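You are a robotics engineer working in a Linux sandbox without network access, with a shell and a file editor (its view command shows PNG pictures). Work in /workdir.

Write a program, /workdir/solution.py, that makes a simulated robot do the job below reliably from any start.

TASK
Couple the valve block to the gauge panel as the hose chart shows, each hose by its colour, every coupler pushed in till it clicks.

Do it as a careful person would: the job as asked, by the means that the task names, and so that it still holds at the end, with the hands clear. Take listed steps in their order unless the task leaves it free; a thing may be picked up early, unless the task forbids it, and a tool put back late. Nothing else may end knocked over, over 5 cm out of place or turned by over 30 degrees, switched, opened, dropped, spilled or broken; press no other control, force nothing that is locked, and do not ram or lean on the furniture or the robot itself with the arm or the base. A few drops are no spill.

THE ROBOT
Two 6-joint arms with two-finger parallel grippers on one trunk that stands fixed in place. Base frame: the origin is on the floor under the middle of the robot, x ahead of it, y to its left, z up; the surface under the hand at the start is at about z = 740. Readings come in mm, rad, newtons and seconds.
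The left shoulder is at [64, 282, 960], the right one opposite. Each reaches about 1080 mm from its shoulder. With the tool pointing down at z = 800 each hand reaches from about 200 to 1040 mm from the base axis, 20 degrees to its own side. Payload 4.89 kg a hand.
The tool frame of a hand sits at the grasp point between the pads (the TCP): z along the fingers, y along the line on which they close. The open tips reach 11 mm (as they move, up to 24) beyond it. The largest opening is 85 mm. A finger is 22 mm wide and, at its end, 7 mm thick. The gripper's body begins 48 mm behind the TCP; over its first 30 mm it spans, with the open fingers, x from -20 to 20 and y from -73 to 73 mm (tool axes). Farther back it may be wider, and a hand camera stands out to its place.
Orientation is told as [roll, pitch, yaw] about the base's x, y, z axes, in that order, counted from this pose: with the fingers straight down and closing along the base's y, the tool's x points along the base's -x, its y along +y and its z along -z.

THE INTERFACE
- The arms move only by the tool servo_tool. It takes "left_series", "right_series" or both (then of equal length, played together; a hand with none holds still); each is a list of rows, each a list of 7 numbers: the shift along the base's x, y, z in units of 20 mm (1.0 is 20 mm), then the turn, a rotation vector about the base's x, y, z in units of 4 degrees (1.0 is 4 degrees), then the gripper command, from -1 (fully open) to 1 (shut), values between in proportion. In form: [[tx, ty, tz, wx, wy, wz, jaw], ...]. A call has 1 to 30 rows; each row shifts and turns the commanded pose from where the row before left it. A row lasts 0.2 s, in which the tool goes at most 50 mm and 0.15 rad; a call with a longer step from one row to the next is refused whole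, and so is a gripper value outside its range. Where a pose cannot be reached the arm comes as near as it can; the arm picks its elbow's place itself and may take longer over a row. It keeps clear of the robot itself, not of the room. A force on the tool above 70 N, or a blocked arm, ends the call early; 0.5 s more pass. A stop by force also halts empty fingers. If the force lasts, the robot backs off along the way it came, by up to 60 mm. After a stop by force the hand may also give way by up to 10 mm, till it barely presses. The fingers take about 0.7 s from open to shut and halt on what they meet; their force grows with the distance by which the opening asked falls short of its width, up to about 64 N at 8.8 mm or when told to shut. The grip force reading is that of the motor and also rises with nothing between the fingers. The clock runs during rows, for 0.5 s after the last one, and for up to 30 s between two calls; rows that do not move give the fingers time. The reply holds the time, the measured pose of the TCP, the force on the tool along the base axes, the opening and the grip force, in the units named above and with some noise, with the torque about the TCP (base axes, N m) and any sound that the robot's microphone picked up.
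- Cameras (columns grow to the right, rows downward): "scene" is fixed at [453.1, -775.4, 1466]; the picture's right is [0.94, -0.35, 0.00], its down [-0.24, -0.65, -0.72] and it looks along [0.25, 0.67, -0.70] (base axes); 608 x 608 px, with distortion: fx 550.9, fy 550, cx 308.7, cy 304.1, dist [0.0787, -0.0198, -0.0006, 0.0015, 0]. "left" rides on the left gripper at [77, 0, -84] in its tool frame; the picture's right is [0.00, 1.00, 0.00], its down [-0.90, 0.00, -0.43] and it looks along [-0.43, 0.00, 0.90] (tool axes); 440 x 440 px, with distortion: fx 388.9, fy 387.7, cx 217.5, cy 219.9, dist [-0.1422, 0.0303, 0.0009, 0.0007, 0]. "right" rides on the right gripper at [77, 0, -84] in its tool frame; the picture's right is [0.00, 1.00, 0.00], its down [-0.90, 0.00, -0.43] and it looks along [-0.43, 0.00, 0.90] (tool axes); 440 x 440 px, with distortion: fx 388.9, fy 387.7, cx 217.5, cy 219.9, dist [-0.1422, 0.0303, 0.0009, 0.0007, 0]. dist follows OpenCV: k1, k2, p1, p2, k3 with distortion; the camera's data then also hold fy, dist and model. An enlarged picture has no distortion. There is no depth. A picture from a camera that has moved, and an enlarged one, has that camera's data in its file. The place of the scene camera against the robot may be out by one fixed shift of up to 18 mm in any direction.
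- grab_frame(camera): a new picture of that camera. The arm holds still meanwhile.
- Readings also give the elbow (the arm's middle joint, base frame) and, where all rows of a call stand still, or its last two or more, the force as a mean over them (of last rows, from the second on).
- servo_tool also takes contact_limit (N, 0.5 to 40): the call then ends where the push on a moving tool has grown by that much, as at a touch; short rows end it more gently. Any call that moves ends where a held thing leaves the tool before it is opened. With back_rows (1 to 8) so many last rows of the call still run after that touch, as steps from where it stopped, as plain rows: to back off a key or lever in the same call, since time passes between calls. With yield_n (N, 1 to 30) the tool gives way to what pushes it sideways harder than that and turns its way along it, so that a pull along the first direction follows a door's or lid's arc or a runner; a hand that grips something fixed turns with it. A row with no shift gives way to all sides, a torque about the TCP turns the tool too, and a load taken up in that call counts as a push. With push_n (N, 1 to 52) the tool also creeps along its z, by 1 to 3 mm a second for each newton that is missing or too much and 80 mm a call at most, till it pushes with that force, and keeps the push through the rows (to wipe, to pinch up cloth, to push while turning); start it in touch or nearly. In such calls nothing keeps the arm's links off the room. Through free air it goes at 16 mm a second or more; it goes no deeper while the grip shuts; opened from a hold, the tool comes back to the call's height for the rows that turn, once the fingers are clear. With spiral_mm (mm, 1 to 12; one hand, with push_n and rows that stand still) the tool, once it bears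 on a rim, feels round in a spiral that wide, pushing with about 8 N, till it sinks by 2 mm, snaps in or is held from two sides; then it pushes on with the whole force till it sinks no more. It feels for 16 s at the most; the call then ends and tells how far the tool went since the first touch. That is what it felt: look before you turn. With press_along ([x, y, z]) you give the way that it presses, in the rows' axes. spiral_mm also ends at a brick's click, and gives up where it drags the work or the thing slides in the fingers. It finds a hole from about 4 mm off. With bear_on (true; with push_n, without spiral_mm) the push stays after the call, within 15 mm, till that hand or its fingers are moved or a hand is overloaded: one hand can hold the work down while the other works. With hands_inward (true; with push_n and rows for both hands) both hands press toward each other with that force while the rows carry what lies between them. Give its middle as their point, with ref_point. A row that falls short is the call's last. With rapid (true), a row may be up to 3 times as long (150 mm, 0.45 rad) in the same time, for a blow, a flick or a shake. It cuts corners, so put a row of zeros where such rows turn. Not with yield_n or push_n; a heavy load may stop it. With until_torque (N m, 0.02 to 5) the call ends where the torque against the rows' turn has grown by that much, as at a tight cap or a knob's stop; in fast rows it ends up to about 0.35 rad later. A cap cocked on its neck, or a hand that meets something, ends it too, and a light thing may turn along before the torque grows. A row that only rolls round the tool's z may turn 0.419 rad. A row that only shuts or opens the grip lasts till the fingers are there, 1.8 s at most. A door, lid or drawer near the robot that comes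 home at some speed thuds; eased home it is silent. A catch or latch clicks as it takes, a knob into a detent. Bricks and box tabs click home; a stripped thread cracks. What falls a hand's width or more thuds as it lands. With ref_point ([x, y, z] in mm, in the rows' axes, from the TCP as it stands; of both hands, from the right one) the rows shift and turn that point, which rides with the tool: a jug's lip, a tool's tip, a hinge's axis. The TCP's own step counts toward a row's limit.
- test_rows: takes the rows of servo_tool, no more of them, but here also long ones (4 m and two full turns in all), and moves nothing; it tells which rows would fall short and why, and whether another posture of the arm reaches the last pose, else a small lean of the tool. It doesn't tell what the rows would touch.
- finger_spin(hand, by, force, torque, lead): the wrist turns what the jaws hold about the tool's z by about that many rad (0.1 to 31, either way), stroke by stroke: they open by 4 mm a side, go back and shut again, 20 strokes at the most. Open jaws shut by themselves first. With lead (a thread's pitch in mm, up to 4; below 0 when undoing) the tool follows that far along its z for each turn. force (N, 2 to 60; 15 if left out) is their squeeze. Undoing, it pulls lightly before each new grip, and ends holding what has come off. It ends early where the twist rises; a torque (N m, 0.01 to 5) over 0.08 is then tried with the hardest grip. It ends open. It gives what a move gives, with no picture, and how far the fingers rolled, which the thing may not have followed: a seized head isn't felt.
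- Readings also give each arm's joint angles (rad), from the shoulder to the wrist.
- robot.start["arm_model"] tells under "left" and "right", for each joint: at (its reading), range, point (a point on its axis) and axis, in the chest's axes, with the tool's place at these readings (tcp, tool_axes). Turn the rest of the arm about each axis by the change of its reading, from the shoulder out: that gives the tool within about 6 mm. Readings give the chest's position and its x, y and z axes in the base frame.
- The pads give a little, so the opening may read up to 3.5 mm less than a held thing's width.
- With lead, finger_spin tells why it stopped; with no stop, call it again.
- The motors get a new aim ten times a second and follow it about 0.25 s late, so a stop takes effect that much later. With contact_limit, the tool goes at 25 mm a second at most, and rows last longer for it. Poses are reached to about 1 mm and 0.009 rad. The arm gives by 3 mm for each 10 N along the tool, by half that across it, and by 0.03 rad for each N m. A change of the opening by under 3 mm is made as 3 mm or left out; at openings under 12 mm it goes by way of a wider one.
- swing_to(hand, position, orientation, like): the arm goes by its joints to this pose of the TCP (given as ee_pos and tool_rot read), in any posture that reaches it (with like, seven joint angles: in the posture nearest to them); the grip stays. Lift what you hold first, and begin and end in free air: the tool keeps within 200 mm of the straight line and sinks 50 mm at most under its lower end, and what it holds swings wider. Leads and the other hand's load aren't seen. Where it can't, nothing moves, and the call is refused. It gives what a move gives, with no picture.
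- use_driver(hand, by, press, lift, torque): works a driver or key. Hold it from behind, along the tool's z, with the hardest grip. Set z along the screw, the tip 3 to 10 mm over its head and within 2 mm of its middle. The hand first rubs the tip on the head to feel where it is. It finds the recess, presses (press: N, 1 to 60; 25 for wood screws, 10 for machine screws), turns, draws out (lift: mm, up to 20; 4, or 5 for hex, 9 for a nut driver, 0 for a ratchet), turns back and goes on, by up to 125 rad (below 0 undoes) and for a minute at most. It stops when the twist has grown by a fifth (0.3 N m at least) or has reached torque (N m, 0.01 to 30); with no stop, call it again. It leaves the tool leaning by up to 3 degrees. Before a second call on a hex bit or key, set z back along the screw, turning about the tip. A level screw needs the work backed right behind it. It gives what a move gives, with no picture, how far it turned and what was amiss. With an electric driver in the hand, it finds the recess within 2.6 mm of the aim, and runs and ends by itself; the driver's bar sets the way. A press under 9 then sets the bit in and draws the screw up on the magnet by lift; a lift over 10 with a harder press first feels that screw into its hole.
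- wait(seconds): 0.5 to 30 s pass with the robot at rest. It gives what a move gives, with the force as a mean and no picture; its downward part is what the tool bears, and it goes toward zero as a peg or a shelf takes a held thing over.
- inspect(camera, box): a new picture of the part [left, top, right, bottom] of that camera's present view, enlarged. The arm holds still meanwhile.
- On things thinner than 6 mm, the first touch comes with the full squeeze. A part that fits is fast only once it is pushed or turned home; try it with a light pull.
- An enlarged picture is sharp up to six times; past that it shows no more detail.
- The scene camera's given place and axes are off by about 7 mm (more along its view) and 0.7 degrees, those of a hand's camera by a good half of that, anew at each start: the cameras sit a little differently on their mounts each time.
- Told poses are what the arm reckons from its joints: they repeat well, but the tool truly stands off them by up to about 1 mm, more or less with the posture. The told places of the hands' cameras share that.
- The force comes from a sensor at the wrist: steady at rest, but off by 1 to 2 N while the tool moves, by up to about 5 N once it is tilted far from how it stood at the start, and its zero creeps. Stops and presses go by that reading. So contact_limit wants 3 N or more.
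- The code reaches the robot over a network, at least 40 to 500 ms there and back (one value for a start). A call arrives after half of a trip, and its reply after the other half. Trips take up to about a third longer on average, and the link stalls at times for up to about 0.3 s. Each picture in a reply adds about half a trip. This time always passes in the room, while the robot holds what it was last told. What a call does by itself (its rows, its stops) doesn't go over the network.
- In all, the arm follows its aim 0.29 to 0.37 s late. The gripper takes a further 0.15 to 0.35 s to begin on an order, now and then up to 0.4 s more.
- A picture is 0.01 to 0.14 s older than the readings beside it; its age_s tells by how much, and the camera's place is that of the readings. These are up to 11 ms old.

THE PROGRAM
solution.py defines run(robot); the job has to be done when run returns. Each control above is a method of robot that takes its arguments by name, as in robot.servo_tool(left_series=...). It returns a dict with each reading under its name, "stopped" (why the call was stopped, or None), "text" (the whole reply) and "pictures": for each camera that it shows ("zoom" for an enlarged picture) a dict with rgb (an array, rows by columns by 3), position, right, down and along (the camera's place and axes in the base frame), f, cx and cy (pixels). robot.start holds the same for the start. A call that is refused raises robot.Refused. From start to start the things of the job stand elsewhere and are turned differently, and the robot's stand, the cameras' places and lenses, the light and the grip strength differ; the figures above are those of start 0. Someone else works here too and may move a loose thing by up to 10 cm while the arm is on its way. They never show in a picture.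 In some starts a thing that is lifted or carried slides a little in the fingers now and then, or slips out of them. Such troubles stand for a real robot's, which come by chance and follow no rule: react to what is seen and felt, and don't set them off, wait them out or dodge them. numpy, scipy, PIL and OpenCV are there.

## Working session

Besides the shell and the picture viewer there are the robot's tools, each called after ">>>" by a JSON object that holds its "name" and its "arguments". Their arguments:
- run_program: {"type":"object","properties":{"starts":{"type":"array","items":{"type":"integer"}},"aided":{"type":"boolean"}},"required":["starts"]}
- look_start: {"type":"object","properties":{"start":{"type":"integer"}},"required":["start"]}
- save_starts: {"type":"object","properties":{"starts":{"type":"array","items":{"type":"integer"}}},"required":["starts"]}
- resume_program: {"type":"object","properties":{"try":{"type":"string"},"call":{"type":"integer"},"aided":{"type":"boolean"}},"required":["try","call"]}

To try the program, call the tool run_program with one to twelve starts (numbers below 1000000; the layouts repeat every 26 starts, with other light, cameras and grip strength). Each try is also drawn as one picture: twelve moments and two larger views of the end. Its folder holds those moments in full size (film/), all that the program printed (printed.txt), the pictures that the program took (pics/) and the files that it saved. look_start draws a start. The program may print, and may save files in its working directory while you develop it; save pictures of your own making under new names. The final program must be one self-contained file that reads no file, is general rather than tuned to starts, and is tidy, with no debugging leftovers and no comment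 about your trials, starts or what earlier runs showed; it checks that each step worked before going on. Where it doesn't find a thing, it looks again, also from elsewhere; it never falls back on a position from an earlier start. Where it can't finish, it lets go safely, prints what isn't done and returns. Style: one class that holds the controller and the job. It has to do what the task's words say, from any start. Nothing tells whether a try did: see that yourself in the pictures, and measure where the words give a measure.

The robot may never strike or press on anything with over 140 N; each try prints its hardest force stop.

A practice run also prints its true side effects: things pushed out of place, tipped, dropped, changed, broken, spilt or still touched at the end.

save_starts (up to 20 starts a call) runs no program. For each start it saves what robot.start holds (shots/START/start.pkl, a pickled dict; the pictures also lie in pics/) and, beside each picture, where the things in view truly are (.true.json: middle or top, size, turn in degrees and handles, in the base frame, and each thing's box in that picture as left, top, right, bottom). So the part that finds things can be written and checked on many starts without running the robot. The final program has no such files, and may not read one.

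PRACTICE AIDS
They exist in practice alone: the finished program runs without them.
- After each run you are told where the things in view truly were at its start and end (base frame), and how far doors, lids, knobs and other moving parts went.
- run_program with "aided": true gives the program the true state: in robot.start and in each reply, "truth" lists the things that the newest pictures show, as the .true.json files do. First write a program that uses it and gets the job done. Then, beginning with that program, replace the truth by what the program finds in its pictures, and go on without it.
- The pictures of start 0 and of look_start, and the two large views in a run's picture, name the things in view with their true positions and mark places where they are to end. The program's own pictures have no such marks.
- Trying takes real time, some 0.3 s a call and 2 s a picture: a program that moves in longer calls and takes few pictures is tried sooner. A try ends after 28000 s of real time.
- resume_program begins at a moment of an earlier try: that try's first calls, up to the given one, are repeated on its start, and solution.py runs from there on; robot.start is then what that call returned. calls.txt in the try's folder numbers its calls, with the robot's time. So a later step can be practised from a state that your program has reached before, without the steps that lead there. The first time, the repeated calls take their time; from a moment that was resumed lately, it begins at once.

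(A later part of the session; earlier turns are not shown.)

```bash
            raise Trouble(f"the grip on the {coupler['colour']} coupler was {width} mm wide")
        place, axes = self.pose(hand)
        self.held = (coupler, lean)
        self.shift(hand, 40.0 * UP)
        self.check_grip(hand)
        return (coupler["middle"] + (SLEEVE / 2 + NOSE) * self.nose_axis(coupler) - place) @ axes * [1, 0, 1]

    def check_grip(self, hand):
        if abs(self.state[hand + "_width"] - 2 * RADIUS) > 2.0:
            raise Trouble("the coupler slipped out of the fingers")

    def lay(self, hand, spot, lean):
        """Lay the held coupler on the bench, drawing its hose out behind it."""
        place, yaw, pitch = self.grasp_pose(spot, lean)
        self.travel(hand, place - 70.0 * self.nose_axis(spot) + 110.0 * UP, yaw, pitch, speed=30.0, over=150.0)
        self.go(hand, place + 12.0 * UP, yaw, pitch, speed=20.0, rest=1)
        self.go(hand, place, yaw, pitch, speed=3.0, contact_limit=5.0)
        self.release(hand)

    def release(self, hand):
        self.set_jaws(hand, max(AJAR, self.opening[hand]))
        self.held = None
        self.shift(hand, 40.0 * UP)

    # ------------------------------------------------------------------ plugging

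    def heard_click(self):
        return any("snap" in sound or "click" in sound for sound in self.sounds)

    def plug(self, hand, nose, lean, port):
        """Set the held coupler into a port and push it in till it clicks."""
        yaw, pitch = self.plug_yaw(hand, port, lean), lean - 90.0
        if yaw is None:
            raise Trouble(f"port {self.port_name(port)} is out of the {hand} hand's reach")
        mouth, ahead = self.port_place(port, hand), self.turn("z", yaw)[:, 0]
        place = mouth - self.attitude(yaw, pitch) @ nose
        self.travel(hand, place + 60.0 * UP, yaw, pitch, speed=30.0, over=200.0)
        for attempt in range(3):
            if attempt:
                self.sweep_mouth(hand, place, yaw, pitch, ahead if attempt == 1 else self.attitude(yaw, pitch)[:, 1])
            self.go(hand, place + 5.0 * UP, yaw, pitch, speed=10.0, rest=1)
            self.go(hand, place + 3.0 * UP + (0.0, -2.0, 2.0)[attempt] * ahead, yaw, pitch, rest=1)
            self.check_grip(hand)
            if self.enter_bore(hand, nose, mouth):
                break
            self.shift(hand, 30.0 * UP)
        else:
            raise Trouble(f"the bore of port {self.port_name(port)} was not found")
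        self.standing[port], self.held = self.held[0]["colour"], None
        if self.heard_click():
            self.clicked.add(port)
            self.back_off(hand, yaw, pitch)
            return
        tip = self.point(hand, nose)
        axis = tip + ahead * ((mouth - tip) @ ahead)
        self.press_home(hand, port, axis + (NOSE + SLEEVE) * UP, yaw, pitch)

    def sweep_mouth(self, hand, place, yaw, pitch, way):
        """Wipe the nose across a port, to move a hose that may lie on it."""
        self.go(hand, place - 17.0 * way + 22.0 * UP, yaw, pitch, speed=10.0)
        self.go(hand, place - 17.0 * way + 1.5 * UP, yaw, pitch, speed=4.0, contact_limit=5.0)
        self.go(hand, place + 16.0 * way + 1.5 * UP, yaw, pitch, speed=4.0, contact_limit=5.0)

    def enter_bore(self, hand, nose, mouth):
        """Lower the nose into the port below it; tells whether the bore holds it."""
        self.sounds.clear()
        self.shift(hand, -24.0 * UP, speed=2.0, contact_limit=15.0)
        for searched in (False, True):
            self.check_grip(hand)
            depth = mouth[2] - self.point(hand, nose)[2]
            if self.heard_click() or (4.0 < depth < 11.5 and self.held_sideways(hand)):
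                return True
            if searched or depth > 9.0 or depth < -2.5:
                return False
            self.play(hand, [self.row(hand)] * 2, push_n=18.0, spiral_mm=5.0, press_along=[0.0, 0.0, -1.0])

    def held_sideways(self, hand):
        """Whether the held coupler meets a wall on both sides."""
        across, pushes = self.pose(hand)[1][:, 1], []
        idle = self.force(hand)
        for by in (2.5, -5.0):
            self.shift(hand, by * across, rest=1)
            pushes.append(-np.sign(by) * (self.force(hand) - idle) @ across)
        self.shift(hand, 2.5 * across)
        return min(pushes) > 1.5 and sum(pushes) > 5.0

    def press_home(self, hand, port, shoulder, yaw, pitch):
        """Take a standing coupler by its ferrule and push on its shoulder, rocking it so that it cannot wedge."""
        axes, ahead = self.attitude(yaw, pitch), self.turn("z", yaw)[:, 0]
        seated = self.port_place(port, hand)[2] + SLEEVE
        self.sounds.clear()
        for bias in (-0.5, -3.0, 2.0):
            self.set_jaws(hand, AJAR - 3.0)
            self.go(hand, shoulder + bias * ahead + 2.0 * UP - axes @ TOE, yaw, pitch, speed=8.0, rest=1)
            width = self.set_jaws(hand, 0.0)
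            if width > 13.5:
                shoulder = shoulder + 4.0 * UP
                continue
            if width < 7.5:
                del self.standing[port]
                break
            idle = self.force(hand)
            self.shift(hand, -15.0 * UP - 1.5 * ahead, speed=3.0)
            for swing in range(12):
                push = (self.force(hand) - idle)[2]
                home = swing >= 2 and push > 30.0 and self.point(hand, TOE)[2] < seated + 1.2
                if self.heard_click() or home:
                    self.clicked.add(port)
                if port in self.clicked or push > 55.0:
                    break
                phase = np.linspace(0.0, np.pi, 7)[:, None]
                path = ((-1) ** (swing + 1) * 4.5 * np.sin(phase) * ahead + (-1) ** (swing // 2) * 2.0
                        * np.sin(2 * phase) * axes[:, 1] - 2.5 * phase / np.pi * UP)
                self.play(hand, [self.row(hand, step) for step in np.diff(path, axis=0)])
            self.shift(hand, max(push, 0.0) / STIFFNESS * UP + 1.5 * ahead)
            if port in self.clicked:
                break
        self.back_off(hand, yaw, pitch)
        if port not in self.clicked:
            raise Trouble(f"no click at port {self.port_name(port)}")

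    def back_off(self, hand, yaw, pitch):
        """Let go of a standing coupler and draw the hand away from its hose."""
        self.set_jaws(hand, AJAR - 2.0)
        clear = self.pose(hand)[0] - 40.0 * self.attitude(yaw, pitch - 15.0)[:, 2]
        self.go(hand, clear, yaw, pitch, speed=12.0)
        self.shift(hand, -70.0 * self.attitude(yaw, pitch)[:, 2], speed=20.0)

    def press_again(self, port):
        """Come back to a coupler that stands in its port, and push it home."""
        hands = sorted(HANDS, key=lambda hand: np.linalg.norm(self.port_place(port) - self.arms[hand]["base"]))
        colour = self.standing.pop(port)
        ways = [(hand, self.plug_yaw(hand, port, lean), lean - 90.0) for hand in hands for lean in (50, 60)]
        self.standing[port] = colour
        hand, yaw, pitch = next((way for way in ways if way[1] is not None), (None,) * 3)
        if hand is None:
            raise Trouble(f"port {self.port_name(port)} is out of reach")
        shoulder, axes = self.port_place(port, hand) + (SLEEVE + 6.0) * UP, self.attitude(yaw, pitch)
        before = shoulder + 2.0 * UP - axes @ TOE - 40.0 * self.attitude(yaw, pitch - 15.0)[:, 2]
        self.opening[hand] = AJAR - 3.0
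        self.travel(hand, before - 70.0 * axes[:, 2], yaw, pitch)
        self.go(hand, before, yaw, pitch, speed=15.0, rest=1)
        self.press_home(hand, port, shoulder, yaw, pitch)

    def check_ports(self):
        """Look whether each sleeve sits on its port; one that is not seen so no longer counts as clicked."""
        doubtful = set(self.clicked)
        disc = np.array([(x, y, 0.0) for x, y in itertools.product(range(-6, 7, 2), repeat=2) if np.hypot(x, y) < 6.5])
        for y, yaw, pitch in ((0, 0, -20), (70, -25, -15), (-70, 25, -15), (-70, -20, -30), (70, 20, -30), (0, 0, -5)):
            view = doubtful and self.look(self.busy, self.to_base([70.0, y, 60.0]), 370.0, yaw, pitch)
            if not view:
                continue
            painted, light = self.paint(view, 370.0), view["rgb"].max(2)
            dark = (light < 0.4 * np.percentile(light, 85)) & np.isin(painted, (BARE, COLOURS.index("black")))
            for port in list(doubtful):
                colour = self.standing[port]
                mask = (dark if colour == "black" else painted == COLOURS.index(colour)) & self.unhidden(view)
                foot, top = (self.sample(view, mask, self.port_place(port) + points, False).mean()
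                             for points in (disc, 0.6 * disc + 22.0 * UP))
                if foot > 0.8 and top > 0.6:
                    doubtful.remove(port)
        self.clicked -= doubtful

    # ------------------------------------------------------------------ fetching a stray end by its hose

    def trace_hoses(self, side):
        """Points in space along each hose, from a row of views over one side of the bench and the rig."""
        views = [self.look(HANDS[side < 0], self.to_base([60.0, side * y, 40.0]), 440.0, 0.0, (25.0, -5.0)[n % 2])
                 for n, y in enumerate(range(500, -201, -100))]
        return self.match_views([view for view in views if view])

    def match_views(self, views):
        """For each colour, the points in space that several views show in that colour."""
        layers = [(self.paint(view, 440.0), self.unhidden(view) & ~self.facing(view, CHART + BACK_WALL),
                   self.facing(view, VALVE_BLOCK), self.facing(view, GAUGE_PANEL)) for view in views]
        levels = self.origin[2] + np.arange(1.0, 260.0, 2.0)
        hoses = {}
        for number, colour in enumerate(COLOURS):
            votes = []
            for painted, free, valve, panel in layers:
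                known = free & ~{"blue": panel, "black": valve | panel}.get(colour, np.zeros_like(free))
                mask = ((painted == number) & known).astype(np.float32)
                against = known & (cv2.dilate(mask, self.disc(5)) == 0)
                votes.append(cv2.GaussianBlur(mask, (0, 0), 1.3) - against * np.where(valve | panel, 0.25, 0.7))
            points = []
            for view, own in zip(views, votes):
                pixels = np.argwhere(own[::2, ::2] > 0.6)[:, ::-1] * 2
                if len(pixels) == 0:
                    continue
                rays = self.straighten(view, pixels) @ view["axes"]
                lengths = (levels - view["origin"][2]) / np.minimum(rays[:, 2:], -1e-3)
                line = view["origin"] + rays[:, None] * lengths[..., None]
                support = sum(self.sample(other, vote, line, 0.0) for other, vote in zip(views, votes) if other is not view)
                points.append(line[np.arange(len(line)), support.argmax(1)][support.max(1) > 1.3])
            hoses[colour] = self.thin_out(np.concatenate(points + [np.zeros((0, 3))]))
        return hoses

    def thin_out(self, points):
        """One point for each small cube that holds several, without stray bits and fixed things."""
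        points = points[(self.gap_to_fixtures(points) > -10) & (self.to_rig(points)[:, 0] > BENCH_X[0] - 15)]
        if len(points) == 0:
            return points
        _, cube, counts = np.unique(np.round(points / 7.0), axis=0, return_inverse=True, return_counts=True)
        points = np.array([points[cube.ravel() == n].mean(0) for n in np.flatnonzero(counts >= 3)]).reshape(-1, 3)
        if len(points) == 0:
            return points
        piece = connected_components(cdist(points, points) < 14.0)[1]
        return points[np.bincount(piece)[piece] >= 4]

    def lengths_along(self, points, start):
        """Length of hose from a start to each of its points, with the unseen parts taken as straight."""
        nodes = np.vstack([start, points])
        gaps = cdist(nodes, nodes) + 1e-3
        links = np.where((gaps < 14.0) | (minimum_spanning_tree(gaps).toarray() > 0), gaps, 0.0)
        return dijkstra(links, directed=False, indices=0)[1:]

    def pinch_way(self, point, along):
        """Hand and pose that pinch a hose which runs so through this point, or None."""
        hands = sorted(HANDS, key=lambda hand: np.linalg.norm(point - self.arms[hand]["base"]))
        toward = np.degrees(np.arctan2(-along[1], -along[0]))
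        for hand, pitch, yaw in itertools.product(hands, (0.0, -20.0, 20.0, -40.0), (toward, toward + 180.0)):
            axes = self.attitude(yaw, pitch)
            place = point - axes @ [-7.0 * np.sign(pitch), 0.0, 19.0]
            if (self.reaches(hand, place, yaw, pitch, 25.0) and abs(self.wrap(yaw - self.heading(hand, place))) < 120
                    and self.clearance(hand, place + 6.0 * UP, yaw, pitch, self.outline) > 2):
                return hand, place, yaw, pitch
        return None

    def choose_pinch(self, hoses, colour):
        """Where to pinch a hose near its stray end: the way, the hose's direction, its length before and after."""
        points, anchor = hoses[colour], self.anchor(colour)
        if len(points) < 4:
            raise Trouble(f"the {colour} hose was not found")
        if anchor is None:
            end = points[np.linalg.norm(points - self.to_base([70.0, 0.0, 0.0]), axis=1).argmin()]
            before = self.lengths_along(points, points[self.lengths_along(points, end).argmax()])
            length = before.max()
        else:
            before, length = self.lengths_along(points, anchor), HOSE + SLEEVE
        foreign = np.concatenate([hose for other, hose in hoses.items() if other != colour])
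        for n in np.argsort(-before):
            distance = np.linalg.norm(points - points[n], axis=1)
            strand = (distance < 20.0) & (np.abs(before - before[n]) < 30.0)
            others = np.concatenate([foreign, points[np.abs(before - before[n]) > 45.0], np.reshape(self.awkward, (-1, 3))])
            if (strand.sum() < 3 or before[n] > before.max() - 12.0 or (anchor is not None and before[n] < 130.0)
                    or np.any(np.linalg.norm(others - points[n], axis=1) < 20.0)):
                continue
            middle = points[strand].mean(0)
            along = np.linalg.svd(points[strand] - middle)[2][0]
            along *= np.sign((points[strand] - middle) @ along @ before[strand])
            way = abs(along[2]) < 0.75 and self.pinch_way(middle, along)
            if way:
                return way, along, before[n], length - before[n] + NOSE
        raise Trouble(f"the {colour} hose cannot be pinched anywhere")

    def fetch(self, colour):
        """Lift a hose near an end that cannot be taken where it is, and lay that end on the open bench."""
        side, anchor = self.side[colour], self.anchor(colour)
        hoses = self.trace_hoses(side)
        (hand, place, yaw, pitch), along, before, after = self.choose_pinch(hoses, colour)
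        self.opening[hand] = AJAR - 4.0
        self.travel(hand, place + 30.0 * UP, yaw, pitch, speed=30.0)
        self.go(hand, place, yaw, pitch, speed=3.0, contact_limit=5.0)
        if self.state["stopped"]:
            self.shift(hand, 1.2 * UP)
        self.awkward.append(self.point(hand, np.array([0.0, 0.0, 19.0])))
        if not 2.0 < self.set_jaws(hand, 0.0) < 2 * RADIUS + 1.5:
            raise Trouble(f"the fingers missed the {colour} hose")
        self.awkward.pop()

        foreign = np.concatenate([hose for other, hose in hoses.items() if other != colour] + [[[1e4, 0.0, 0.0]]])
        side = 1 if hand == "left" else -1
        spots = self.to_base([(x, side * y, 0.0) for x in (-70, -30, 10) for y in range(240, 441, 20)])
        lanes = spots[:, None] + np.arange(0.0, 121.0, 20.0)[:, None] * [1, 0, 0]
        room = cdist(lanes.reshape(-1, 3), foreign).reshape(len(spots), -1).min(1)
        spot = spots[np.argmax(np.minimum(room, 55.0) - 0.05 * np.linalg.norm(spots - self.origin, axis=1))]
        height = min(after + 80.0, 400.0)
        turned = np.clip(self.wrap(yaw - np.degrees(np.arctan2(-along[1], -along[0]))), -90.0, 90.0)
        poses = [(np.r_[place[:2], max(place[2], self.origin[2] + height)], yaw, pitch),
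                 (spot + height * UP, turned, 0.0), (spot + min(after + 20.0, height) * UP, turned, 0.0),
                 (spot + [min(after, 140.0), 0.0, 45.0], turned, 0.0)]
        if anchor is not None:
            poses = [(anchor + (goal - anchor) * min(1.0, (before - 30.0) / np.linalg.norm(goal - anchor)), *angles)
                     for goal, *angles in poses]
        for goal, *angles in poses:
            goal[2] += max(0.0, 10.0 - self.clearance(hand, goal, *angles, self.outline))
            if not self.go(hand, goal, *angles, speed=5.0, contact_limit=7.0):
                break
        self.release(hand)

    # ------------------------------------------------------------------ the job

    @staticmethod
    def port_name(port):
        return PORT_NAMES[port[0]][port[1]]

    def work_on(self, colour, port):
        """One step toward having a hose's coupler clicked into this port."""
        if port in self.standing:
            return self.press_again(port)
        end = self.find_end(colour, port)
        if end is None:
            return self.fetch(colour)
        coupler, plan = end
        self.side[colour] = 1 if self.to_rig(coupler["middle"])[1] > 0 else -1
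        way = self.direct_way(coupler, port)
        if way:
            return self.plug(way[0], self.pick(way[0], coupler, way[1]), way[1], port)
        way = self.staging_way(coupler, port, plan)
        if way is None:
            self.awkward.append(coupler["middle"])
            raise Trouble(f"the {colour} coupler cannot be taken where it lies")
        self.pick(way[0], coupler, way[1])
        return self.lay(way[0], way[2], way[1])

    def let_go(self):
        """Put down what the working hand holds, and lift the hand clear."""
        hand = self.busy
        if self.held and self.state[hand + "_width"] > 3.0:
            try:
                return self.lay(hand, *self.held)
            except (Trouble, self.robot.Refused) as trouble:
                print(f"Could not lay the coupler back: {trouble}")
        return self.release(hand)

    def connect(self, colour, steps):
        """Couple both ends of a hose, in so many steps at the most."""
        for _ in range(steps):
            ports = [port for port in self.chart[colour] if port not in self.clicked]
            if not ports:
                return
            try:
                self.work_on(colour, ports[0])
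            except (Trouble, self.robot.Refused) as trouble:
                print(f"{colour} hose, port {self.port_name(ports[0])}: {trouble}")
                self.let_go()

    def undone(self):
        return [f"{colour} hose to port {self.port_name(port)}"
                for colour, ports in self.chart.items() for port in ports if port not in self.clicked]

    def do_job(self):
        self.find_rig()
        for hand in ("right", "left"):
            self.calibrate(hand)
        self.read_chart()
        order = self.order_of_work()
        for _ in range(4):
            for colour in order:
                self.connect(colour, 8)
            self.check_ports()
            for port in set(self.standing) - self.clicked:
                self.connect(self.standing[port], 1)
            if not self.undone():
                return
            self.awkward.clear()

    def run(self):
        try:
            self.do_job()
        except (Trouble, self.robot.Refused) as trouble:
            print(f"Stopped: {trouble}")
            self.let_go()
        try:
            self.park(self.busy)
        except (Trouble, self.robot.Refused) as trouble:
            print(f"Could not park: {trouble}")
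        undone = self.undone() if self.chart else ["all hoses"]
        print("Not done: " + ", ".join(undone) if undone else "All six hoses are coupled.")


def run(robot):
    HoseJob(robot).run()
EOF
cat part1.py part2.py > core.py && rm part1.py part2.py && python3 -c "import core" && sed -i 's/plugged=self.plugged/standing=self.standing,clicked=self.clicked,chart=self.chart,side=self.side,awkward=self.awkward,busy=self.busy,held=self.held/' dev.py && cat > t1.py <<'EOF'
from fake import *
import time
for run,st in (('011_start0',0),('011_start12',12)):
    j=job(st)
    v=load(j,f'runs/{run}/v013.pkl'); t=time.time(); print(j.chart_rows(v,520),time.time()-t)
    import glob
    fs=sorted(glob.glob(f'runs/{run}/v*.pkl'))
    for f in fs:
        v=load(j,f)
        if abs(v['opening']-28)<1.5:
            p=v['tool'][0]
            c=[x for x in v['truth'] if 'coupler' in x['name']]
            x=min(c,key=lambda x:np.linalg.norm(np.array(x['centre'])-p))
            if np.linalg.norm(np.array(x['centre'])-p)>60: continue
            cp=dict(colour=x['name'].split()[0],middle=np.array(x['centre'])+[2,-2,0],yaw=x['yaw']+90+4,tilt=0.0)
            t=time.time(); r=j.fit_sleeve([(v,cp)])
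            print(f[-20:],cp['colour'],x['tilt'],r and (r['middle']-x['centre'],round(r['yaw']-x['yaw']-90,1),round(r['fit'],2),round(r['swell'],2)),round(time.time()-t,2))
EOF
python3 t1.py 2>&1 | sed 's/np.float64//g'
```

```text
None 0.09786009788513184
/011_start0/v020.pkl yellow 90 (array([-3.48,  1.1 ,  0.  ]), (-0.1), (0.71), (-0.05)) 0.04
/011_start0/v040.pkl black 90 (array([-2.72,  0.54,  0.  ]), (0.0), (0.91), (-0.39)) 0.03
/011_start0/v111.pkl orange 90 (array([-2.72, -0.38,  0.  ]), (-0.4), (0.71), (-0.08)) 0.04
/011_start0/v131.pkl red 90 (array([-1.99, -0.11,  0.  ]), (-0.1), (0.93), (-0.36)) 0.03
/011_start0/v141.pkl red 90 (array([-1.47, -2.93,  0.  ]), (-0.8), (0.76), (-0.32)) 0.04
/011_start0/v151.pkl green 90 (array([-3.9 , -0.61,  0.  ]), (-0.2), (0.72), (-0.88)) 0.04
/011_start0/v161.pkl green 80 (array([-0.41, -3.02,  0.  ]), (-11.1), (0.77), (-0.88)) 0.04
None 0.08512663841247559
011_start12/v020.pkl yellow 90 (array([-1.53, -1.03,  0.  ]), (0.1), (0.92), (-0.08)) 0.03
011_start12/v028.pkl yellow 90 (array([-2.02, -0.71,  0.  ]), (0.3), (0.99), (0.04)) 0.03
011_start12/v037.pkl yellow 90 (array([-1.81,  0.39,  0.  ]), (0.5), (1.0), (0.08)) 0.03
011_start12/v097.pkl blue 90 (array([-2.13, -1.03,  0.  ]), (-0.2), (0.97), (-0.33)) 0.03
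011_start12/v106.pkl blue 90 (array([-2.12, -0.53,  0.  ]), (0.0), (0.98), (-0.23)) 0.03
011_start12/v142.pkl orange 90 (array([-1.52, -0.37,  0.  ]), (0.3), (0.99), (-0.14)) 0.03
011_start12/v150.pkl orange 90 (array([-1.57,  0.01,  0.  ]), (0.1), (1.01), (0.03)) 0.03
011_start12/v163.pkl red 90 (array([-1.15,  0.03,  0.  ]), (-0.2), (0.81), (-0.33)) 0.04
011_start12/v172.pkl red 90 (array([-0.87, -1.02,  0.  ]), (0.3), (0.99), (-0.34)) 0.03
011_start12/v192.pkl green 90 (array([-0.34,  0.69,  0.  ]), (1.1), (0.87), (-0.68)) 0.04
011_start12/v200.pkl green 90 (array([-0.89,  1.4 ,  0.  ]), (-0.1), (0.96), (-0.66)) 0.03
011_start12/v210.pkl green 81 None 0.04
```

```bash
cd /workdir && wc -l core.py dev.py && cat core.py | sed -n 1,520p
```

```text
 1215 core.py
   27 dev.py
 1242 total
"""Couple the valve block to the gauge panel as the hose chart shows.

Lengths are in mm, angles in degrees, forces in N.  A hand's attitude is a yaw about the
vertical and a pitch that swings the fingers toward the side of the hand camera.
"""
import itertools

import cv2
import numpy as np
from scipy.ndimage import map_coordinates
from scipy.optimize import least_squares
from scipy.sparse.csgraph import connected_components, dijkstra, minimum_spanning_tree
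from scipy.spatial.distance import cdist
from scipy.spatial.transform import Rotation

HANDS = ("left", "right")
UP = np.array([0.0, 0.0, 1.0])

# Hue range of each hose colour; black is told by its darkness.
HUES = {"red": (-25, 12), "orange": (12, 35), "yellow": (35, 70), "green": (85, 170), "blue": (195, 255)}
COLOURS = (*HUES, "black")

# The rig, from the middle of the valve ports at bench level: x away from the robot, y to its left.
PORT_NAMES = ("PTABRL", "123456")
VALVE, GAUGE = 0, 1
ROW_X, ROW_PITCH, ROW_TOP = (0.0, 138.0), (46.0, 54.0), (42.0, 34.0)
LABEL_SIZE, LABEL_X, PORT_RISE = 26.5, -29.0, 14.0
BENCH_X, BENCH_Y = (-165.0, 520.0), 640.0
# Fixed things as x from, x to, half width, height at the front, height at the back.
VALVE_BLOCK = ((-46, 20, 138, 42, 42), (-11, 11, 126, 56, 56), (-30, 2, 166, 32, 32))
GAUGE_PANEL = ((90, 160, 162, 34, 34), (127, 149, 146, 48, 48), (160, 262, 162, 40, 100), (188, 232, 192, 32, 32))
CHART, BACK_WALL = ((275, 520, 330, 10, 420),), ((520, 900, 900, 500, 500),)
FIXTURES = VALVE_BLOCK + GAUGE_PANEL + CHART + BACK_WALL

# A hose has a coupler at each end: steel nose, coloured sleeve, steel ferrule.
HOSE, NOSE, SLEEVE, FERRULE, RADIUS = 500.0, 13.0, 28.0, 15.0, 8.0

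# Cells of a bench map hold the number of a colour, or one of these.
BARE, UNSEEN = -1, -2

# Points of a hand in its tool frame.
CAMERA, CAMERA_TILT = np.array([77.0, 0.0, -84.0]), 25.5
HEEL = np.array([-11.0, 0.0, 24.0])     # fingertip corner that takes a lying coupler
TOE = np.array([11.0, 0.0, 24.0])       # fingertip corner that pushes a standing one home
OPEN, AJAR = 85.0, 28.0
STIFFNESS = 2.0                         # N for each mm that a pushing hand is held back


class Trouble(Exception):
    """A step did not work out."""


class HoseJob:
    """Controller of the two arms and the job of coupling the hoses."""

    def __init__(self, robot):
        self.robot = robot
        self.state = dict(robot.start)
        self.sounds = []
        self.opening = dict.fromkeys(HANDS, OPEN)
        self.mount = {hand: np.zeros(6) for hand in HANDS}
        self.tint = {hand: np.ones(3) for hand in HANDS}
        self.arms = {hand: self.measure_arm(hand) for hand in HANDS}
        self.rig = {}
        self.origin = np.array([720.0, 0.0, 740.0])
        self.rig_axes = np.eye(3)
        self.outline = self.hull_points(AJAR)
        self.chart = {}         # colour -> its gauge port and its valve port
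        self.side = {}          # colour -> 1 if the hose lies on the left, -1 on the right
        self.standing = {}      # port -> colour of the coupler that stands in it
        self.clicked = set()
        self.awkward = []       # places where a coupler could not be taken
        self.held = None        # where the held coupler lay, and the hand's lean against it
        self.busy = None

    # ------------------------------------------------------------------ geometry

    @staticmethod
    def turn(axis, angle):
        return Rotation.from_euler(axis, angle, degrees=True).as_matrix()

    @staticmethod
    def attitude(yaw, pitch):
        """Tool axes as columns."""
        cy, sy = np.cos(np.radians(yaw)), np.sin(np.radians(yaw))
        cp, sp = np.cos(np.radians(pitch)), np.sin(np.radians(pitch))
        return np.array([[-cy * cp, -sy, -cy * sp], [-sy * cp, cy, -sy * sp], [sp, 0.0, -cp]])

    @staticmethod
    def wrap(angle):
        return (angle + 180.0) % 360.0 - 180.0

    def to_base(self, points):
        return np.asarray(points, float) @ self.rig_axes.T + self.origin

    def to_rig(self, points):
        return (np.asarray(points, float) - self.origin) @ self.rig_axes

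    @staticmethod
    def label_place(row, column):
        return np.array([ROW_X[row] + LABEL_X, (2.5 - column) * ROW_PITCH[row], ROW_TOP[row]])

    def port_place(self, port, hand=None):
        """Middle of a port's mouth; with a hand, as that arm reckons it."""
        local = self.label_place(*port) + [-LABEL_X, 0.0, PORT_RISE]
        if hand is None:
            return self.to_base(local)
        return self.rig[hand][:3] + self.turn("z", self.rig[hand][3]) @ local

    # ------------------------------------------------------------------ reach and clearance

    def measure_arm(self, hand):
        model = self.state["arm_model"][hand]
        points = np.array(model["point"]) + self.state["chest position"]
        across = np.array(model["axis"][1])
        planar = points - np.outer(points @ across, across)
        hand_link = np.linalg.norm(points[6] - points[5] - (points[6] - points[5]) @ np.array(model["axis"][6])
                                   * np.array(model["axis"][6]))
        wrist = points[5] + np.array(model["axis"][5]) * ((points[6] - points[5]) @ np.array(model["axis"][5]))
        return {"base": points[0], "offset": (points[5] - points[0]) @ across, "link": hand_link,
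                "tool": np.linalg.norm(np.array(model["tcp"]) + self.state["chest position"] - wrist),
                "span": np.linalg.norm(planar[3] - planar[1]) + np.linalg.norm(planar[4] - planar[3])}

    def heading(self, hand, place):
        away = np.asarray(place) - self.arms[hand]["base"]
        return np.degrees(np.arctan2(away[1], away[0]))

    def unwind(self, hand, place, yaw):
        """The turn of that yaw which the wrist can take at this place."""
        heading = self.heading(hand, place)
        return heading + self.wrap(yaw - heading)

    def posture(self, hand, place, axes):
        """Spare reach of the arm, roll of its last joint, and the places of its two wrist housings."""
        arm = self.arms[hand]
        wrist = place - arm["tool"] * axes[:, 2]
        away = wrist - arm["base"]
        swing = np.arctan2(away[1], away[0]) - np.arcsin(arm["offset"] / max(np.hypot(*away[:2]), 200.0))
        ahead = np.array([np.cos(swing), np.sin(swing), 0.0])
        x, y, z = axes[:, 2]
        link = np.array([-z * ahead[0], -z * ahead[1], x * ahead[0] + y * ahead[1]])
        link /= max(np.linalg.norm(link), 1e-6)
        joint = wrist - arm["link"] * link
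        spare = arm["span"] - np.hypot((joint - arm["base"]) @ ahead, joint[2] - arm["base"][2])
        roll = np.degrees(np.arctan2(link @ axes[:, 1], -link @ axes[:, 0]))
        return spare, roll, np.array([wrist, joint])

    def reaches(self, hand, place, yaw, pitch, margin=12.0):
        spare, roll, _ = self.posture(hand, place, self.attitude(yaw, pitch))
        return spare > margin and abs(roll) < 160.0 and abs(self.wrap(yaw - self.heading(hand, place))) < 160.0

    @staticmethod
    def hand_parts(opening):
        """Corners of the convex parts of a hand, in its tool frame: fingers first."""
        inner = opening / 2
        tip = 24.0 - 13.0 * (opening / OPEN) ** 2.5
        parts = []
        for side in (-1, 1):
            pad = itertools.product((-11, 11), (inner, inner + 7), (tip, tip - 38))
            back = itertools.product((-11, 11), (inner + 7, inner + 12), (tip - 6, tip - 38))
            link = [*itertools.product((-15, 15), (inner + 2, inner + 32), (tip - 42,)),
                    *itertools.product((-19, 19), (10, 66 + opening / 12), (-62, -82))]
            parts += [np.array(list(part), float) * [1, side, 1] for part in (pad, back, link)]
        ring = [(39 * np.cos(a), 39 * np.sin(a)) for a in np.arange(8) * np.pi / 4]
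        parts.append(np.array([(x, y, z) for x, y in ring for z in (-100, -150, -200)]))
        parts.append(np.array(list(itertools.product((-54, -30), (-20, 20), (-84, -120))), float))
        parts.append(np.array([(x, y, z) for x, z in ((65, -97), (88, -83), (98, -104), (76, -115))
                               for y in (-15, 15)], float))
        return parts

    def hull_points(self, opening):
        """Points that outline a hand."""
        points = [(a + b) / 2 for part in self.hand_parts(opening)
                  for a, b in itertools.combinations_with_replacement(part, 2)]
        return np.unique(np.round(points), axis=0)

    def gap_to_fixtures(self, points):
        """Distance of each point from the blocks, the chart and the standing couplers."""
        x, y, z = self.to_rig(points).T
        gap = np.full(len(x), 1e3)
        for x0, x1, half, front, back in FIXTURES:
            top = np.interp(x, (x0, x1), (front, back))
            slope = np.hypot(1.0, (back - front) / (x1 - x0))
            outside = np.stack([np.maximum(x0 - x, x - x1), np.abs(y) - half, (z - top) / slope])
            gap = np.minimum(gap, np.linalg.norm(np.maximum(outside, 0), axis=0) + np.minimum(outside.max(0), 0))
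        for port in self.standing:
            px, py, pz = self.to_rig(self.port_place(port))
            gap = np.minimum(gap, np.maximum(np.hypot(x - px, y - py) - RADIUS, z - pz - SLEEVE - FERRULE - 5))
        return gap

    def clearance(self, hand, place, yaw, pitch, outline):
        axes = self.attitude(yaw, pitch)
        housings = self.posture(hand, place, axes)[2]
        return min(self.gap_to_fixtures(place + outline @ axes.T).min(), self.gap_to_fixtures(housings).min() - 70.0)

    # ------------------------------------------------------------------ arm control

    def note(self, reply):
        self.state.update(reply)
        if reply.get("heard"):
            self.sounds.append(str(reply["heard"]))
        return reply

    def pose(self, hand):
        axes = Rotation.from_euler("xyz", self.state[hand + "_tool_rot"]).as_matrix() @ self.attitude(0, 0)
        return np.array(self.state[hand + "_ee_pos"], float), axes

    def angles(self, hand):
        place, axes = self.pose(hand)
        yaw = np.degrees(np.arctan2(-axes[0, 1], axes[1, 1]))
        return self.unwind(hand, place, yaw), np.degrees(np.arctan2(axes[2, 0], -axes[2, 2]))

    def point(self, hand, local):
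        place, axes = self.pose(hand)
        return place + axes @ local

    def force(self, hand):
        return np.array(self.state[hand + "_ft_force"], float)

    def row(self, hand, shift=(0, 0, 0), turn=(0, 0, 0)):
        jaw = float(np.clip(1 - 2 * self.opening[hand] / OPEN, -1, 1))
        return [float(v) / 20 for v in shift] + [float(np.degrees(v)) / 4 for v in turn] + [jaw]

    def play(self, hand, rows, **options):
        """Run the rows; tells whether they all ran."""
        for first in range(0, len(rows), 30):
            reply = self.note(self.robot.servo_tool(**{hand + "_series": rows[first:first + 30]}, **options))
            if reply["stopped"] or "out of reach" in reply["text"]:
                return False
        return True

    def follow(self, hand, poses, speed=45.0, rest=0, **options):
        """Go through poses (place, yaw, pitch), drawn in toward the arm's base where they are too far."""
        place, axes = self.pose(hand)
        last = np.r_[place, self.angles(hand)]
        rows = []
        for goal, yaw, pitch in poses:
            goal = np.r_[goal, self.unwind(hand, goal, yaw), pitch]
            change = goal - last
            count = max(1, int(np.ceil(max(np.linalg.norm(change[:3]) / speed, np.hypot(*change[3:]) / 7.5))))
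            for step in range(1, count + 1):
                now = last + change * step / count
                next_place, next_axes = now[:3], self.attitude(*now[3:])
                for _ in range(4):
                    lack = 6.0 - self.posture(hand, next_place, next_axes)[0]
                    inward = (self.arms[hand]["base"] - next_place) * [1, 1, 0]
                    next_place = next_place + max(lack, 0.0) * inward / np.linalg.norm(inward)
                turn = Rotation.from_matrix(next_axes @ axes.T).as_rotvec()
                parts = int(np.ceil(max(np.linalg.norm(next_place - place) / 49, np.linalg.norm(turn) / 0.148, 0.1)))
                rows += [self.row(hand, (next_place - place) / parts, turn / parts)] * parts
                place, axes = next_place, next_axes
            last = goal
        return self.play(hand, rows + [self.row(hand)] * rest, **options)

    def go(self, hand, place, yaw, pitch, **options):
        return self.follow(hand, [(place, yaw, pitch)], **options)

    def shift(self, hand, by, speed=10.0, rest=0, **options):
        """Move the commanded place, whatever the tool is bearing on."""
        count = max(1, int(np.ceil(np.linalg.norm(by) / speed)))
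        return self.play(hand, [self.row(hand, np.asarray(by) / count)] * count + [self.row(hand)] * rest, **options)

    def set_jaws(self, hand, opening):
        self.opening[hand] = opening
        self.play(hand, [self.row(hand)])
        return self.state[hand + "_width"]

    def travel(self, hand, place, yaw, pitch, speed=45.0, over=230.0):
        """Go to a pose by way of the free air over the bench."""
        self.take_over(hand)
        start = self.pose(hand)[0]
        level = self.origin[2] + over
        poses = []
        if start[2] < level - 5:
            poses.append((np.r_[start[:2], level], *self.angles(hand)))
        if place[2] < level - 5:
            poses.append((np.r_[place[:2], level], yaw, pitch))
        if not self.follow(hand, poses + [(place, yaw, pitch)], speed=speed):
            raise Trouble(f"the {hand} arm was held up on its way")

    def park(self, hand):
        side = 1 if hand == "left" else -1
        self.travel(hand, np.array([480.0, side * 560.0, self.origin[2] + 330.0]), 0.0, 0.0)

    def take_over(self, hand):
        """Only one arm is over the bench at a time."""
        if self.busy != hand:
            other = self.busy = HANDS[1 - HANDS.index(hand)]
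            self.park(other)
            self.busy = hand

    # ------------------------------------------------------------------ cameras

    def picture(self, hand, around=None, span=90.0):
        """A picture of a hand camera; around a place, an enlarged one about span wide."""
        if around is None:
            shot = self.note(self.robot.grab_frame(camera=hand))["pictures"][hand]
        else:
            whole = around[0]
            middle = self.project(whole, around[1])[0]
            half = np.clip(span / 2 * whole["K"][0, 0] / np.linalg.norm(around[1] - whole["origin"]), 40, 200)
            middle = np.clip(middle, half, whole["rgb"].shape[0] - half)
            box = [int(v) for v in np.r_[middle - half, middle + half]]
            shot = self.note(self.robot.inspect(camera=hand, box=box))["pictures"]["zoom"]
        view = {"hand": hand, "rgb": shot["rgb"].astype(np.float32), "tool": self.pose(hand),
                "opening": self.state[hand + "_width"], "lens": np.array(shot.get("dist", np.zeros(5)), float),
                "K": np.array([[shot["f"], 0, shot["cx"]], [0, shot.get("fy", shot["f"]), shot["cy"]], [0, 0, 1.0]]),
                "told": (np.array(shot["position"], float), np.array([shot["right"], shot["down"], shot["along"]]))}
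        return self.mounted(view, self.mount[hand])

    @staticmethod
    def mounted(view, mount):
        """The view with its camera's place and axes corrected for the way it sits on its mount."""
        origin, axes = view["told"]
        axes = Rotation.from_rotvec(mount[3:], degrees=True).as_matrix() @ axes
        return {**view, "origin": origin - mount[:3] @ axes, "axes": axes}

    @staticmethod
    def project(view, points):
        local = (np.reshape(points, (-1, 3)) - view["origin"]) @ view["axes"].T
        x, y = np.clip(local[:, :2] / np.maximum(local[:, 2:], 1.0), -1.5, 1.5).T
        k1, k2, p1, p2, k3 = view["lens"]
        r2 = x * x + y * y
        scale = 1 + r2 * (k1 + r2 * (k2 + r2 * k3))
        bent = np.c_[x * scale + 2 * p1 * x * y + p2 * (r2 + 2 * x * x), y * scale + p1 * (r2 + 2 * y * y) + 2 * p2 * x * y]
        return bent * np.diag(view["K"])[:2] + view["K"][:2, 2]

    @staticmethod
    def straighten(view, pixels):
        """Pixels as directions in the camera's axes, with a depth of one."""
        flat = cv2.undistortPointsIter(np.asarray(pixels, float).reshape(-1, 1, 2), view["K"], view["lens"],
                                       None, None, (cv2.TERM_CRITERIA_COUNT, 20, 0)).reshape(-1, 2)
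        return np.c_[flat, np.ones(len(flat))]

    @staticmethod
    def on_level(view, directions, level):
        rays = directions @ view["axes"]
        return view["origin"] + rays * ((level - view["origin"][2]) / np.minimum(rays[:, 2], -1e-3))[:, None]

    def vantage(self, hand, target, distance, yaw, pitch=CAMERA_TILT, aside=0.0):
        """A pose in reach that has the camera look at the target, as near to this attitude as may be."""
        heading = self.heading(hand, target)
        off = self.wrap(yaw - heading)
        for cut, share in sorted(itertools.product(range(0, 65, 5), (1.0, 0.75, 0.5, 0.25, 0.0)),
                                 key=lambda c: c[0] + 0.2 * abs(off) * (1 - c[1])):
            axes = self.attitude(heading + off * share, pitch - cut)
            sight = self.attitude(heading + off * share, pitch - cut - CAMERA_TILT)[:, 2]
            place = target - distance * sight - axes @ CAMERA + aside * axes[:, 1]
            place[2] = max(place[2], self.origin[2] + 170.0)
            if pitch - cut > -45 and self.reaches(hand, place, heading + off * share, pitch - cut):
                return place, heading + off * share, pitch - cut
        return None

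    def look(self, hand, target, distance, yaw, pitch=CAMERA_TILT, aside=0.0):
        pose = self.vantage(hand, target, distance, yaw, pitch, aside)
        if pose is None:
            return None
        self.opening[hand] = OPEN
        self.travel(hand, *pose)
        return self.picture(hand)

    def unhidden(self, view):
        """Pixels that the hand's own fingers leave free."""
        free = np.ones(view["rgb"].shape[:2], np.uint8)
        place, axes = view["tool"]
        for part in self.hand_parts(view["opening"])[:6]:
            corners = self.project(view, place + part @ axes.T)
            cv2.fillConvexPoly(free, cv2.convexHull(np.round(corners).astype(np.int32)), 0)
        size = int(view["K"][0, 0] / 40) | 1
        return cv2.erode(free, np.ones((size, size), np.uint8)) > 0

    def facing(self, view, fixtures, margin=3.0):
        """Pixels whose line of sight meets one of these fixtures."""
        size = len(view["rgb"])
        grid = np.mgrid[:size:2, :size:2][::-1]
        rays = self.straighten(view, grid.reshape(2, -1).T) @ view["axes"] @ self.rig_axes
        hit = np.zeros(len(rays), bool)
        for x0, x1, half, front, back in fixtures:
            slope = (back - front) / (x1 - x0)
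            normals = np.array([(-1, 0, 0), (1, 0, 0), (0, -1, 0), (0, 1, 0), (0, 0, -1), (-slope, 0, 1)])
            room = np.array([-x0, x1, half, half, 0, front - slope * x0]) + margin - normals @ self.to_rig(view["origin"])
            rate = rays @ normals.T + 1e-9
            hit |= np.where(rate < 0, room / rate, 0).max(1) < np.where(rate > 0, room / rate, np.inf).min(1)
        return hit.reshape(grid.shape[1:]).repeat(2, 0).repeat(2, 1)[:size, :size]

    def sample(self, view, image, points, outside):
        """Values of an image at the pixels where a view shows these points."""
        u, v = np.round(self.project(view, points)).astype(int).T
        inside = (np.minimum(u, v) >= 0) & (np.maximum(u, v) < len(image))
        return np.where(inside, image[v * inside, u * inside], outside).reshape(np.shape(points)[:-1])

    def paint(self, view, distance):
        """Number of the hose colour at each pixel, or BARE, for things at about this distance."""
        scale = view["K"][0, 0] / distance
        rgb = cv2.GaussianBlur(view["rgb"], (0, 0), max(0.6, 0.3 * scale)) / self.tint[view["hand"]].astype(np.float32)
        hue, saturation, value = cv2.split(cv2.cvtColor(rgb / 255, cv2.COLOR_RGB2HSV))
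        hue = np.where(hue > 300, hue - 360, hue)
        small = cv2.resize(rgb.min(2) / 255, None, fx=0.25, fy=0.25, interpolation=cv2.INTER_AREA)
        ground = cv2.resize(cv2.morphologyEx(small, cv2.MORPH_CLOSE, self.disc(11 * scale)), value.shape[::-1])
        painted = np.full(value.shape, BARE, np.int8)
        painted[(value < 0.6 * ground) & (saturation < 0.3)] = COLOURS.index("black")
        for number, (low, high) in enumerate(HUES.values()):
            painted[(hue >= low) & (hue < high) & (saturation > 0.3) & (saturation * value > 0.045)] = number
        return painted

    @staticmethod
    def disc(width):
        return cv2.getStructuringElement(cv2.MORPH_ELLIPSE, (int(width) | 1, int(width) | 1))

    # ------------------------------------------------------------------ finding the rig

    def find_labels(self, view):
        """Corners of the white port labels in a view, as directions."""
        white = cv2.GaussianBlur(view["rgb"].min(2), (0, 0), 0.7)
        bright = (white > 0.6 * np.percentile(white, 90)).astype(np.uint8)
        labels = []
        for contour in cv2.findContours(bright, cv2.RETR_LIST, cv2.CHAIN_APPROX_NONE)[0]:
            if cv2.contourArea(contour, True) > -120:
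                continue
            hull = cv2.convexHull(contour)
            quad = cv2.approxPolyDP(hull, 0.04 * cv2.arcLength(hull, True), True).reshape(-1, 2).astype(float)
            if len(quad) != 4 or quad.min() < 5 or quad.max() > len(white) - 6:
                continue
            flat = self.on_level(view, self.straighten(view, quad), self.origin[2] + np.mean(ROW_TOP))
            if np.abs(np.linalg.norm(flat - np.roll(flat, 1, 0), axis=1) - LABEL_SIZE).max() > 6:
                continue
            edges = [self.fit_edge(view, white, quad[i], quad[(i + 1) % 4], quad.mean(0)) for i in range(4)]
            if all(edge is not None for edge in edges):
                corners = np.cross(np.roll(edges, 1, 0), edges)
                labels.append(corners / corners[:, 2:])
        return labels

    def fit_edge(self, view, white, start, end, inside):
        """The straight edge of a label between two rough corners, as a line in the camera's axes."""
        normal = np.array([end[1] - start[1], start[0] - end[0]]) / np.linalg.norm(end - start)
        normal *= np.sign(normal @ (start - inside))
        steps = np.arange(-1.5, 4.01, 0.25)
        feet = start + np.linspace(0.15, 0.85, 12)[:, None] * (end - start)
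        probes = feet[:, None] + steps[:, None] * normal
        fall = -np.diff(map_coordinates(white, [probes[..., 1], probes[..., 0]], order=3), axis=1)
        if fall.max(1).min() <= 0:
            return None
        fall = np.maximum(fall - 0.5 * fall.max(1, keepdims=True), 0)
        points = self.straighten(view, feet + (fall @ (steps[1:] - 0.125) / fall.sum(1))[:, None] * normal)[:, :2]
        _, spread, directions = np.linalg.svd(points - points.mean(0))
        if spread[1] / np.sqrt(len(points)) * view["K"][0, 0] > 0.3:
            return None
        return np.r_[directions[1], -directions[1] @ points.mean(0)]

    def name_labels(self, view, labels):
        """Match labels to the rig's pattern: pairs of port and corners, and the rig's place and yaw."""
        ports = list(itertools.product((VALVE, GAUGE), range(6)))
        pattern = np.array([self.label_place(*port) for port in ports])
        seen = np.array([self.on_level(view, corners, self.origin[2] + np.mean(ROW_TOP)).mean(0) for corners in labels])
        best, best_score = ([], None), 0.0
        for yaw in range(-12, 13, 2):
            turned = pattern @ self.turn("z", yaw).T
            for centre, anchor in itertools.product(seen, turned):
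                miss = np.linalg.norm((seen[:, None] - (turned + centre - anchor))[..., :2], axis=2)
                score = np.maximum(1 - (miss.min(1) / 11) ** 2, 0).sum()
                if score > best_score:
                    pairs = [(ports[m.argmin()], corners) for m, corners in zip(miss, labels) if m.min() < 11]
                    best, best_score = (pairs, np.r_[(centre - anchor)[:2], self.origin[2], yaw]), score
        return best

    def find_rig(self):
        """Find the two blocks roughly, by their labels."""
        for y, x in itertools.product((0.0, -150.0, 150.0, -300.0, 300.0), (0.0, 100.0, -100.0)):
            hand = "right" if y <= 0 else "left"
            view = self.look(hand, np.array([760.0 + x, y - 30.0, self.origin[2]]), 440.0, 0.0, 5.0)
            pairs, rig = self.name_labels(view, self.find_labels(view)) if view else ([], None)
            if len(pairs) >= 8:
                self.origin, self.rig_axes = rig[:3], self.turn("z", rig[3])
                return
        raise Trouble("the valve block and the gauge panel were not found")

    def calibrate(self, hand):
        """Fit the camera's mount and the rig's place to the labels, seen from several sides."""
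        target = self.to_base([45.0, 0.0, 40.0])
        heading = self.heading(hand, target)
        sightings, views = [], 0
        for yaw, pitch, distance in ((0, 15, 320), (65, 10, 320), (65, -20, 280), (0, -25, 280), (-65, -20, 280),
                                     (-65, 10, 320), (-30, 0, 360), (30, 0, 360), (0, -10, 400)):
            if views >= 6:
                break
            view = self.look(hand, target, distance, heading + yaw, pitch)
            found = 0
            for corners in self.find_labels(view) if view else []:
                for port in itertools.product((VALVE, GAUGE), range(6)):
                    flat = self.to_rig(self.on_level(view, corners, self.origin[2] + ROW_TOP[port[0]]))
                    if np.linalg.norm(flat.mean(0) - self.label_place(*port)) < 20:
                        signs = np.sign(flat - flat.mean(0)) * [1, 1, 0]
                        sightings.append((view, corners, self.label_place(*port) + signs * LABEL_SIZE / 2))
                        found += 1
            views += found >= 3
        if views < 4:
            raise Trouble(f"the {hand} camera saw too few labels")

        def misses(x):
            turn = self.turn("z", x[9])
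            out = []
            for view, corners, model in sightings:
                view = self.mounted(view, x[:6])
                local = (model @ turn.T + x[6:9] - view["origin"]) @ view["axes"].T
                out.append((local[:, :2] / local[:, 2:] - corners[:, :2]).ravel() * view["K"][0, 0])
            return np.concatenate(out)

        yaw = np.degrees(np.arctan2(self.rig_axes[1, 0], self.rig_axes[0, 0]))
        fit = least_squares(misses, np.r_[np.zeros(6), self.origin, yaw], loss="cauchy", f_scale=0.6)
        if np.median(np.abs(fit.fun)) > 0.8:
            raise Trouble(f"the labels do not fit the {hand} camera's views")
        self.mount[hand], self.rig[hand] = fit.x[:6], fit.x[6:]
        rig = np.mean(list(self.rig.values()), axis=0)
        self.origin, self.rig_axes = rig[:3], self.turn("z", rig[3])
        self.tint[hand] = self.bench_tint([sighting[0] for sighting in sightings[::4]])

    def bench_tint(self, views):
        """The colour cast of a camera, from the grey bench in front of the valve block."""
        spots = self.to_base(list(itertools.product(range(-150, -70, 10), range(-200, 201, 20), [0])))
        samples = []
```

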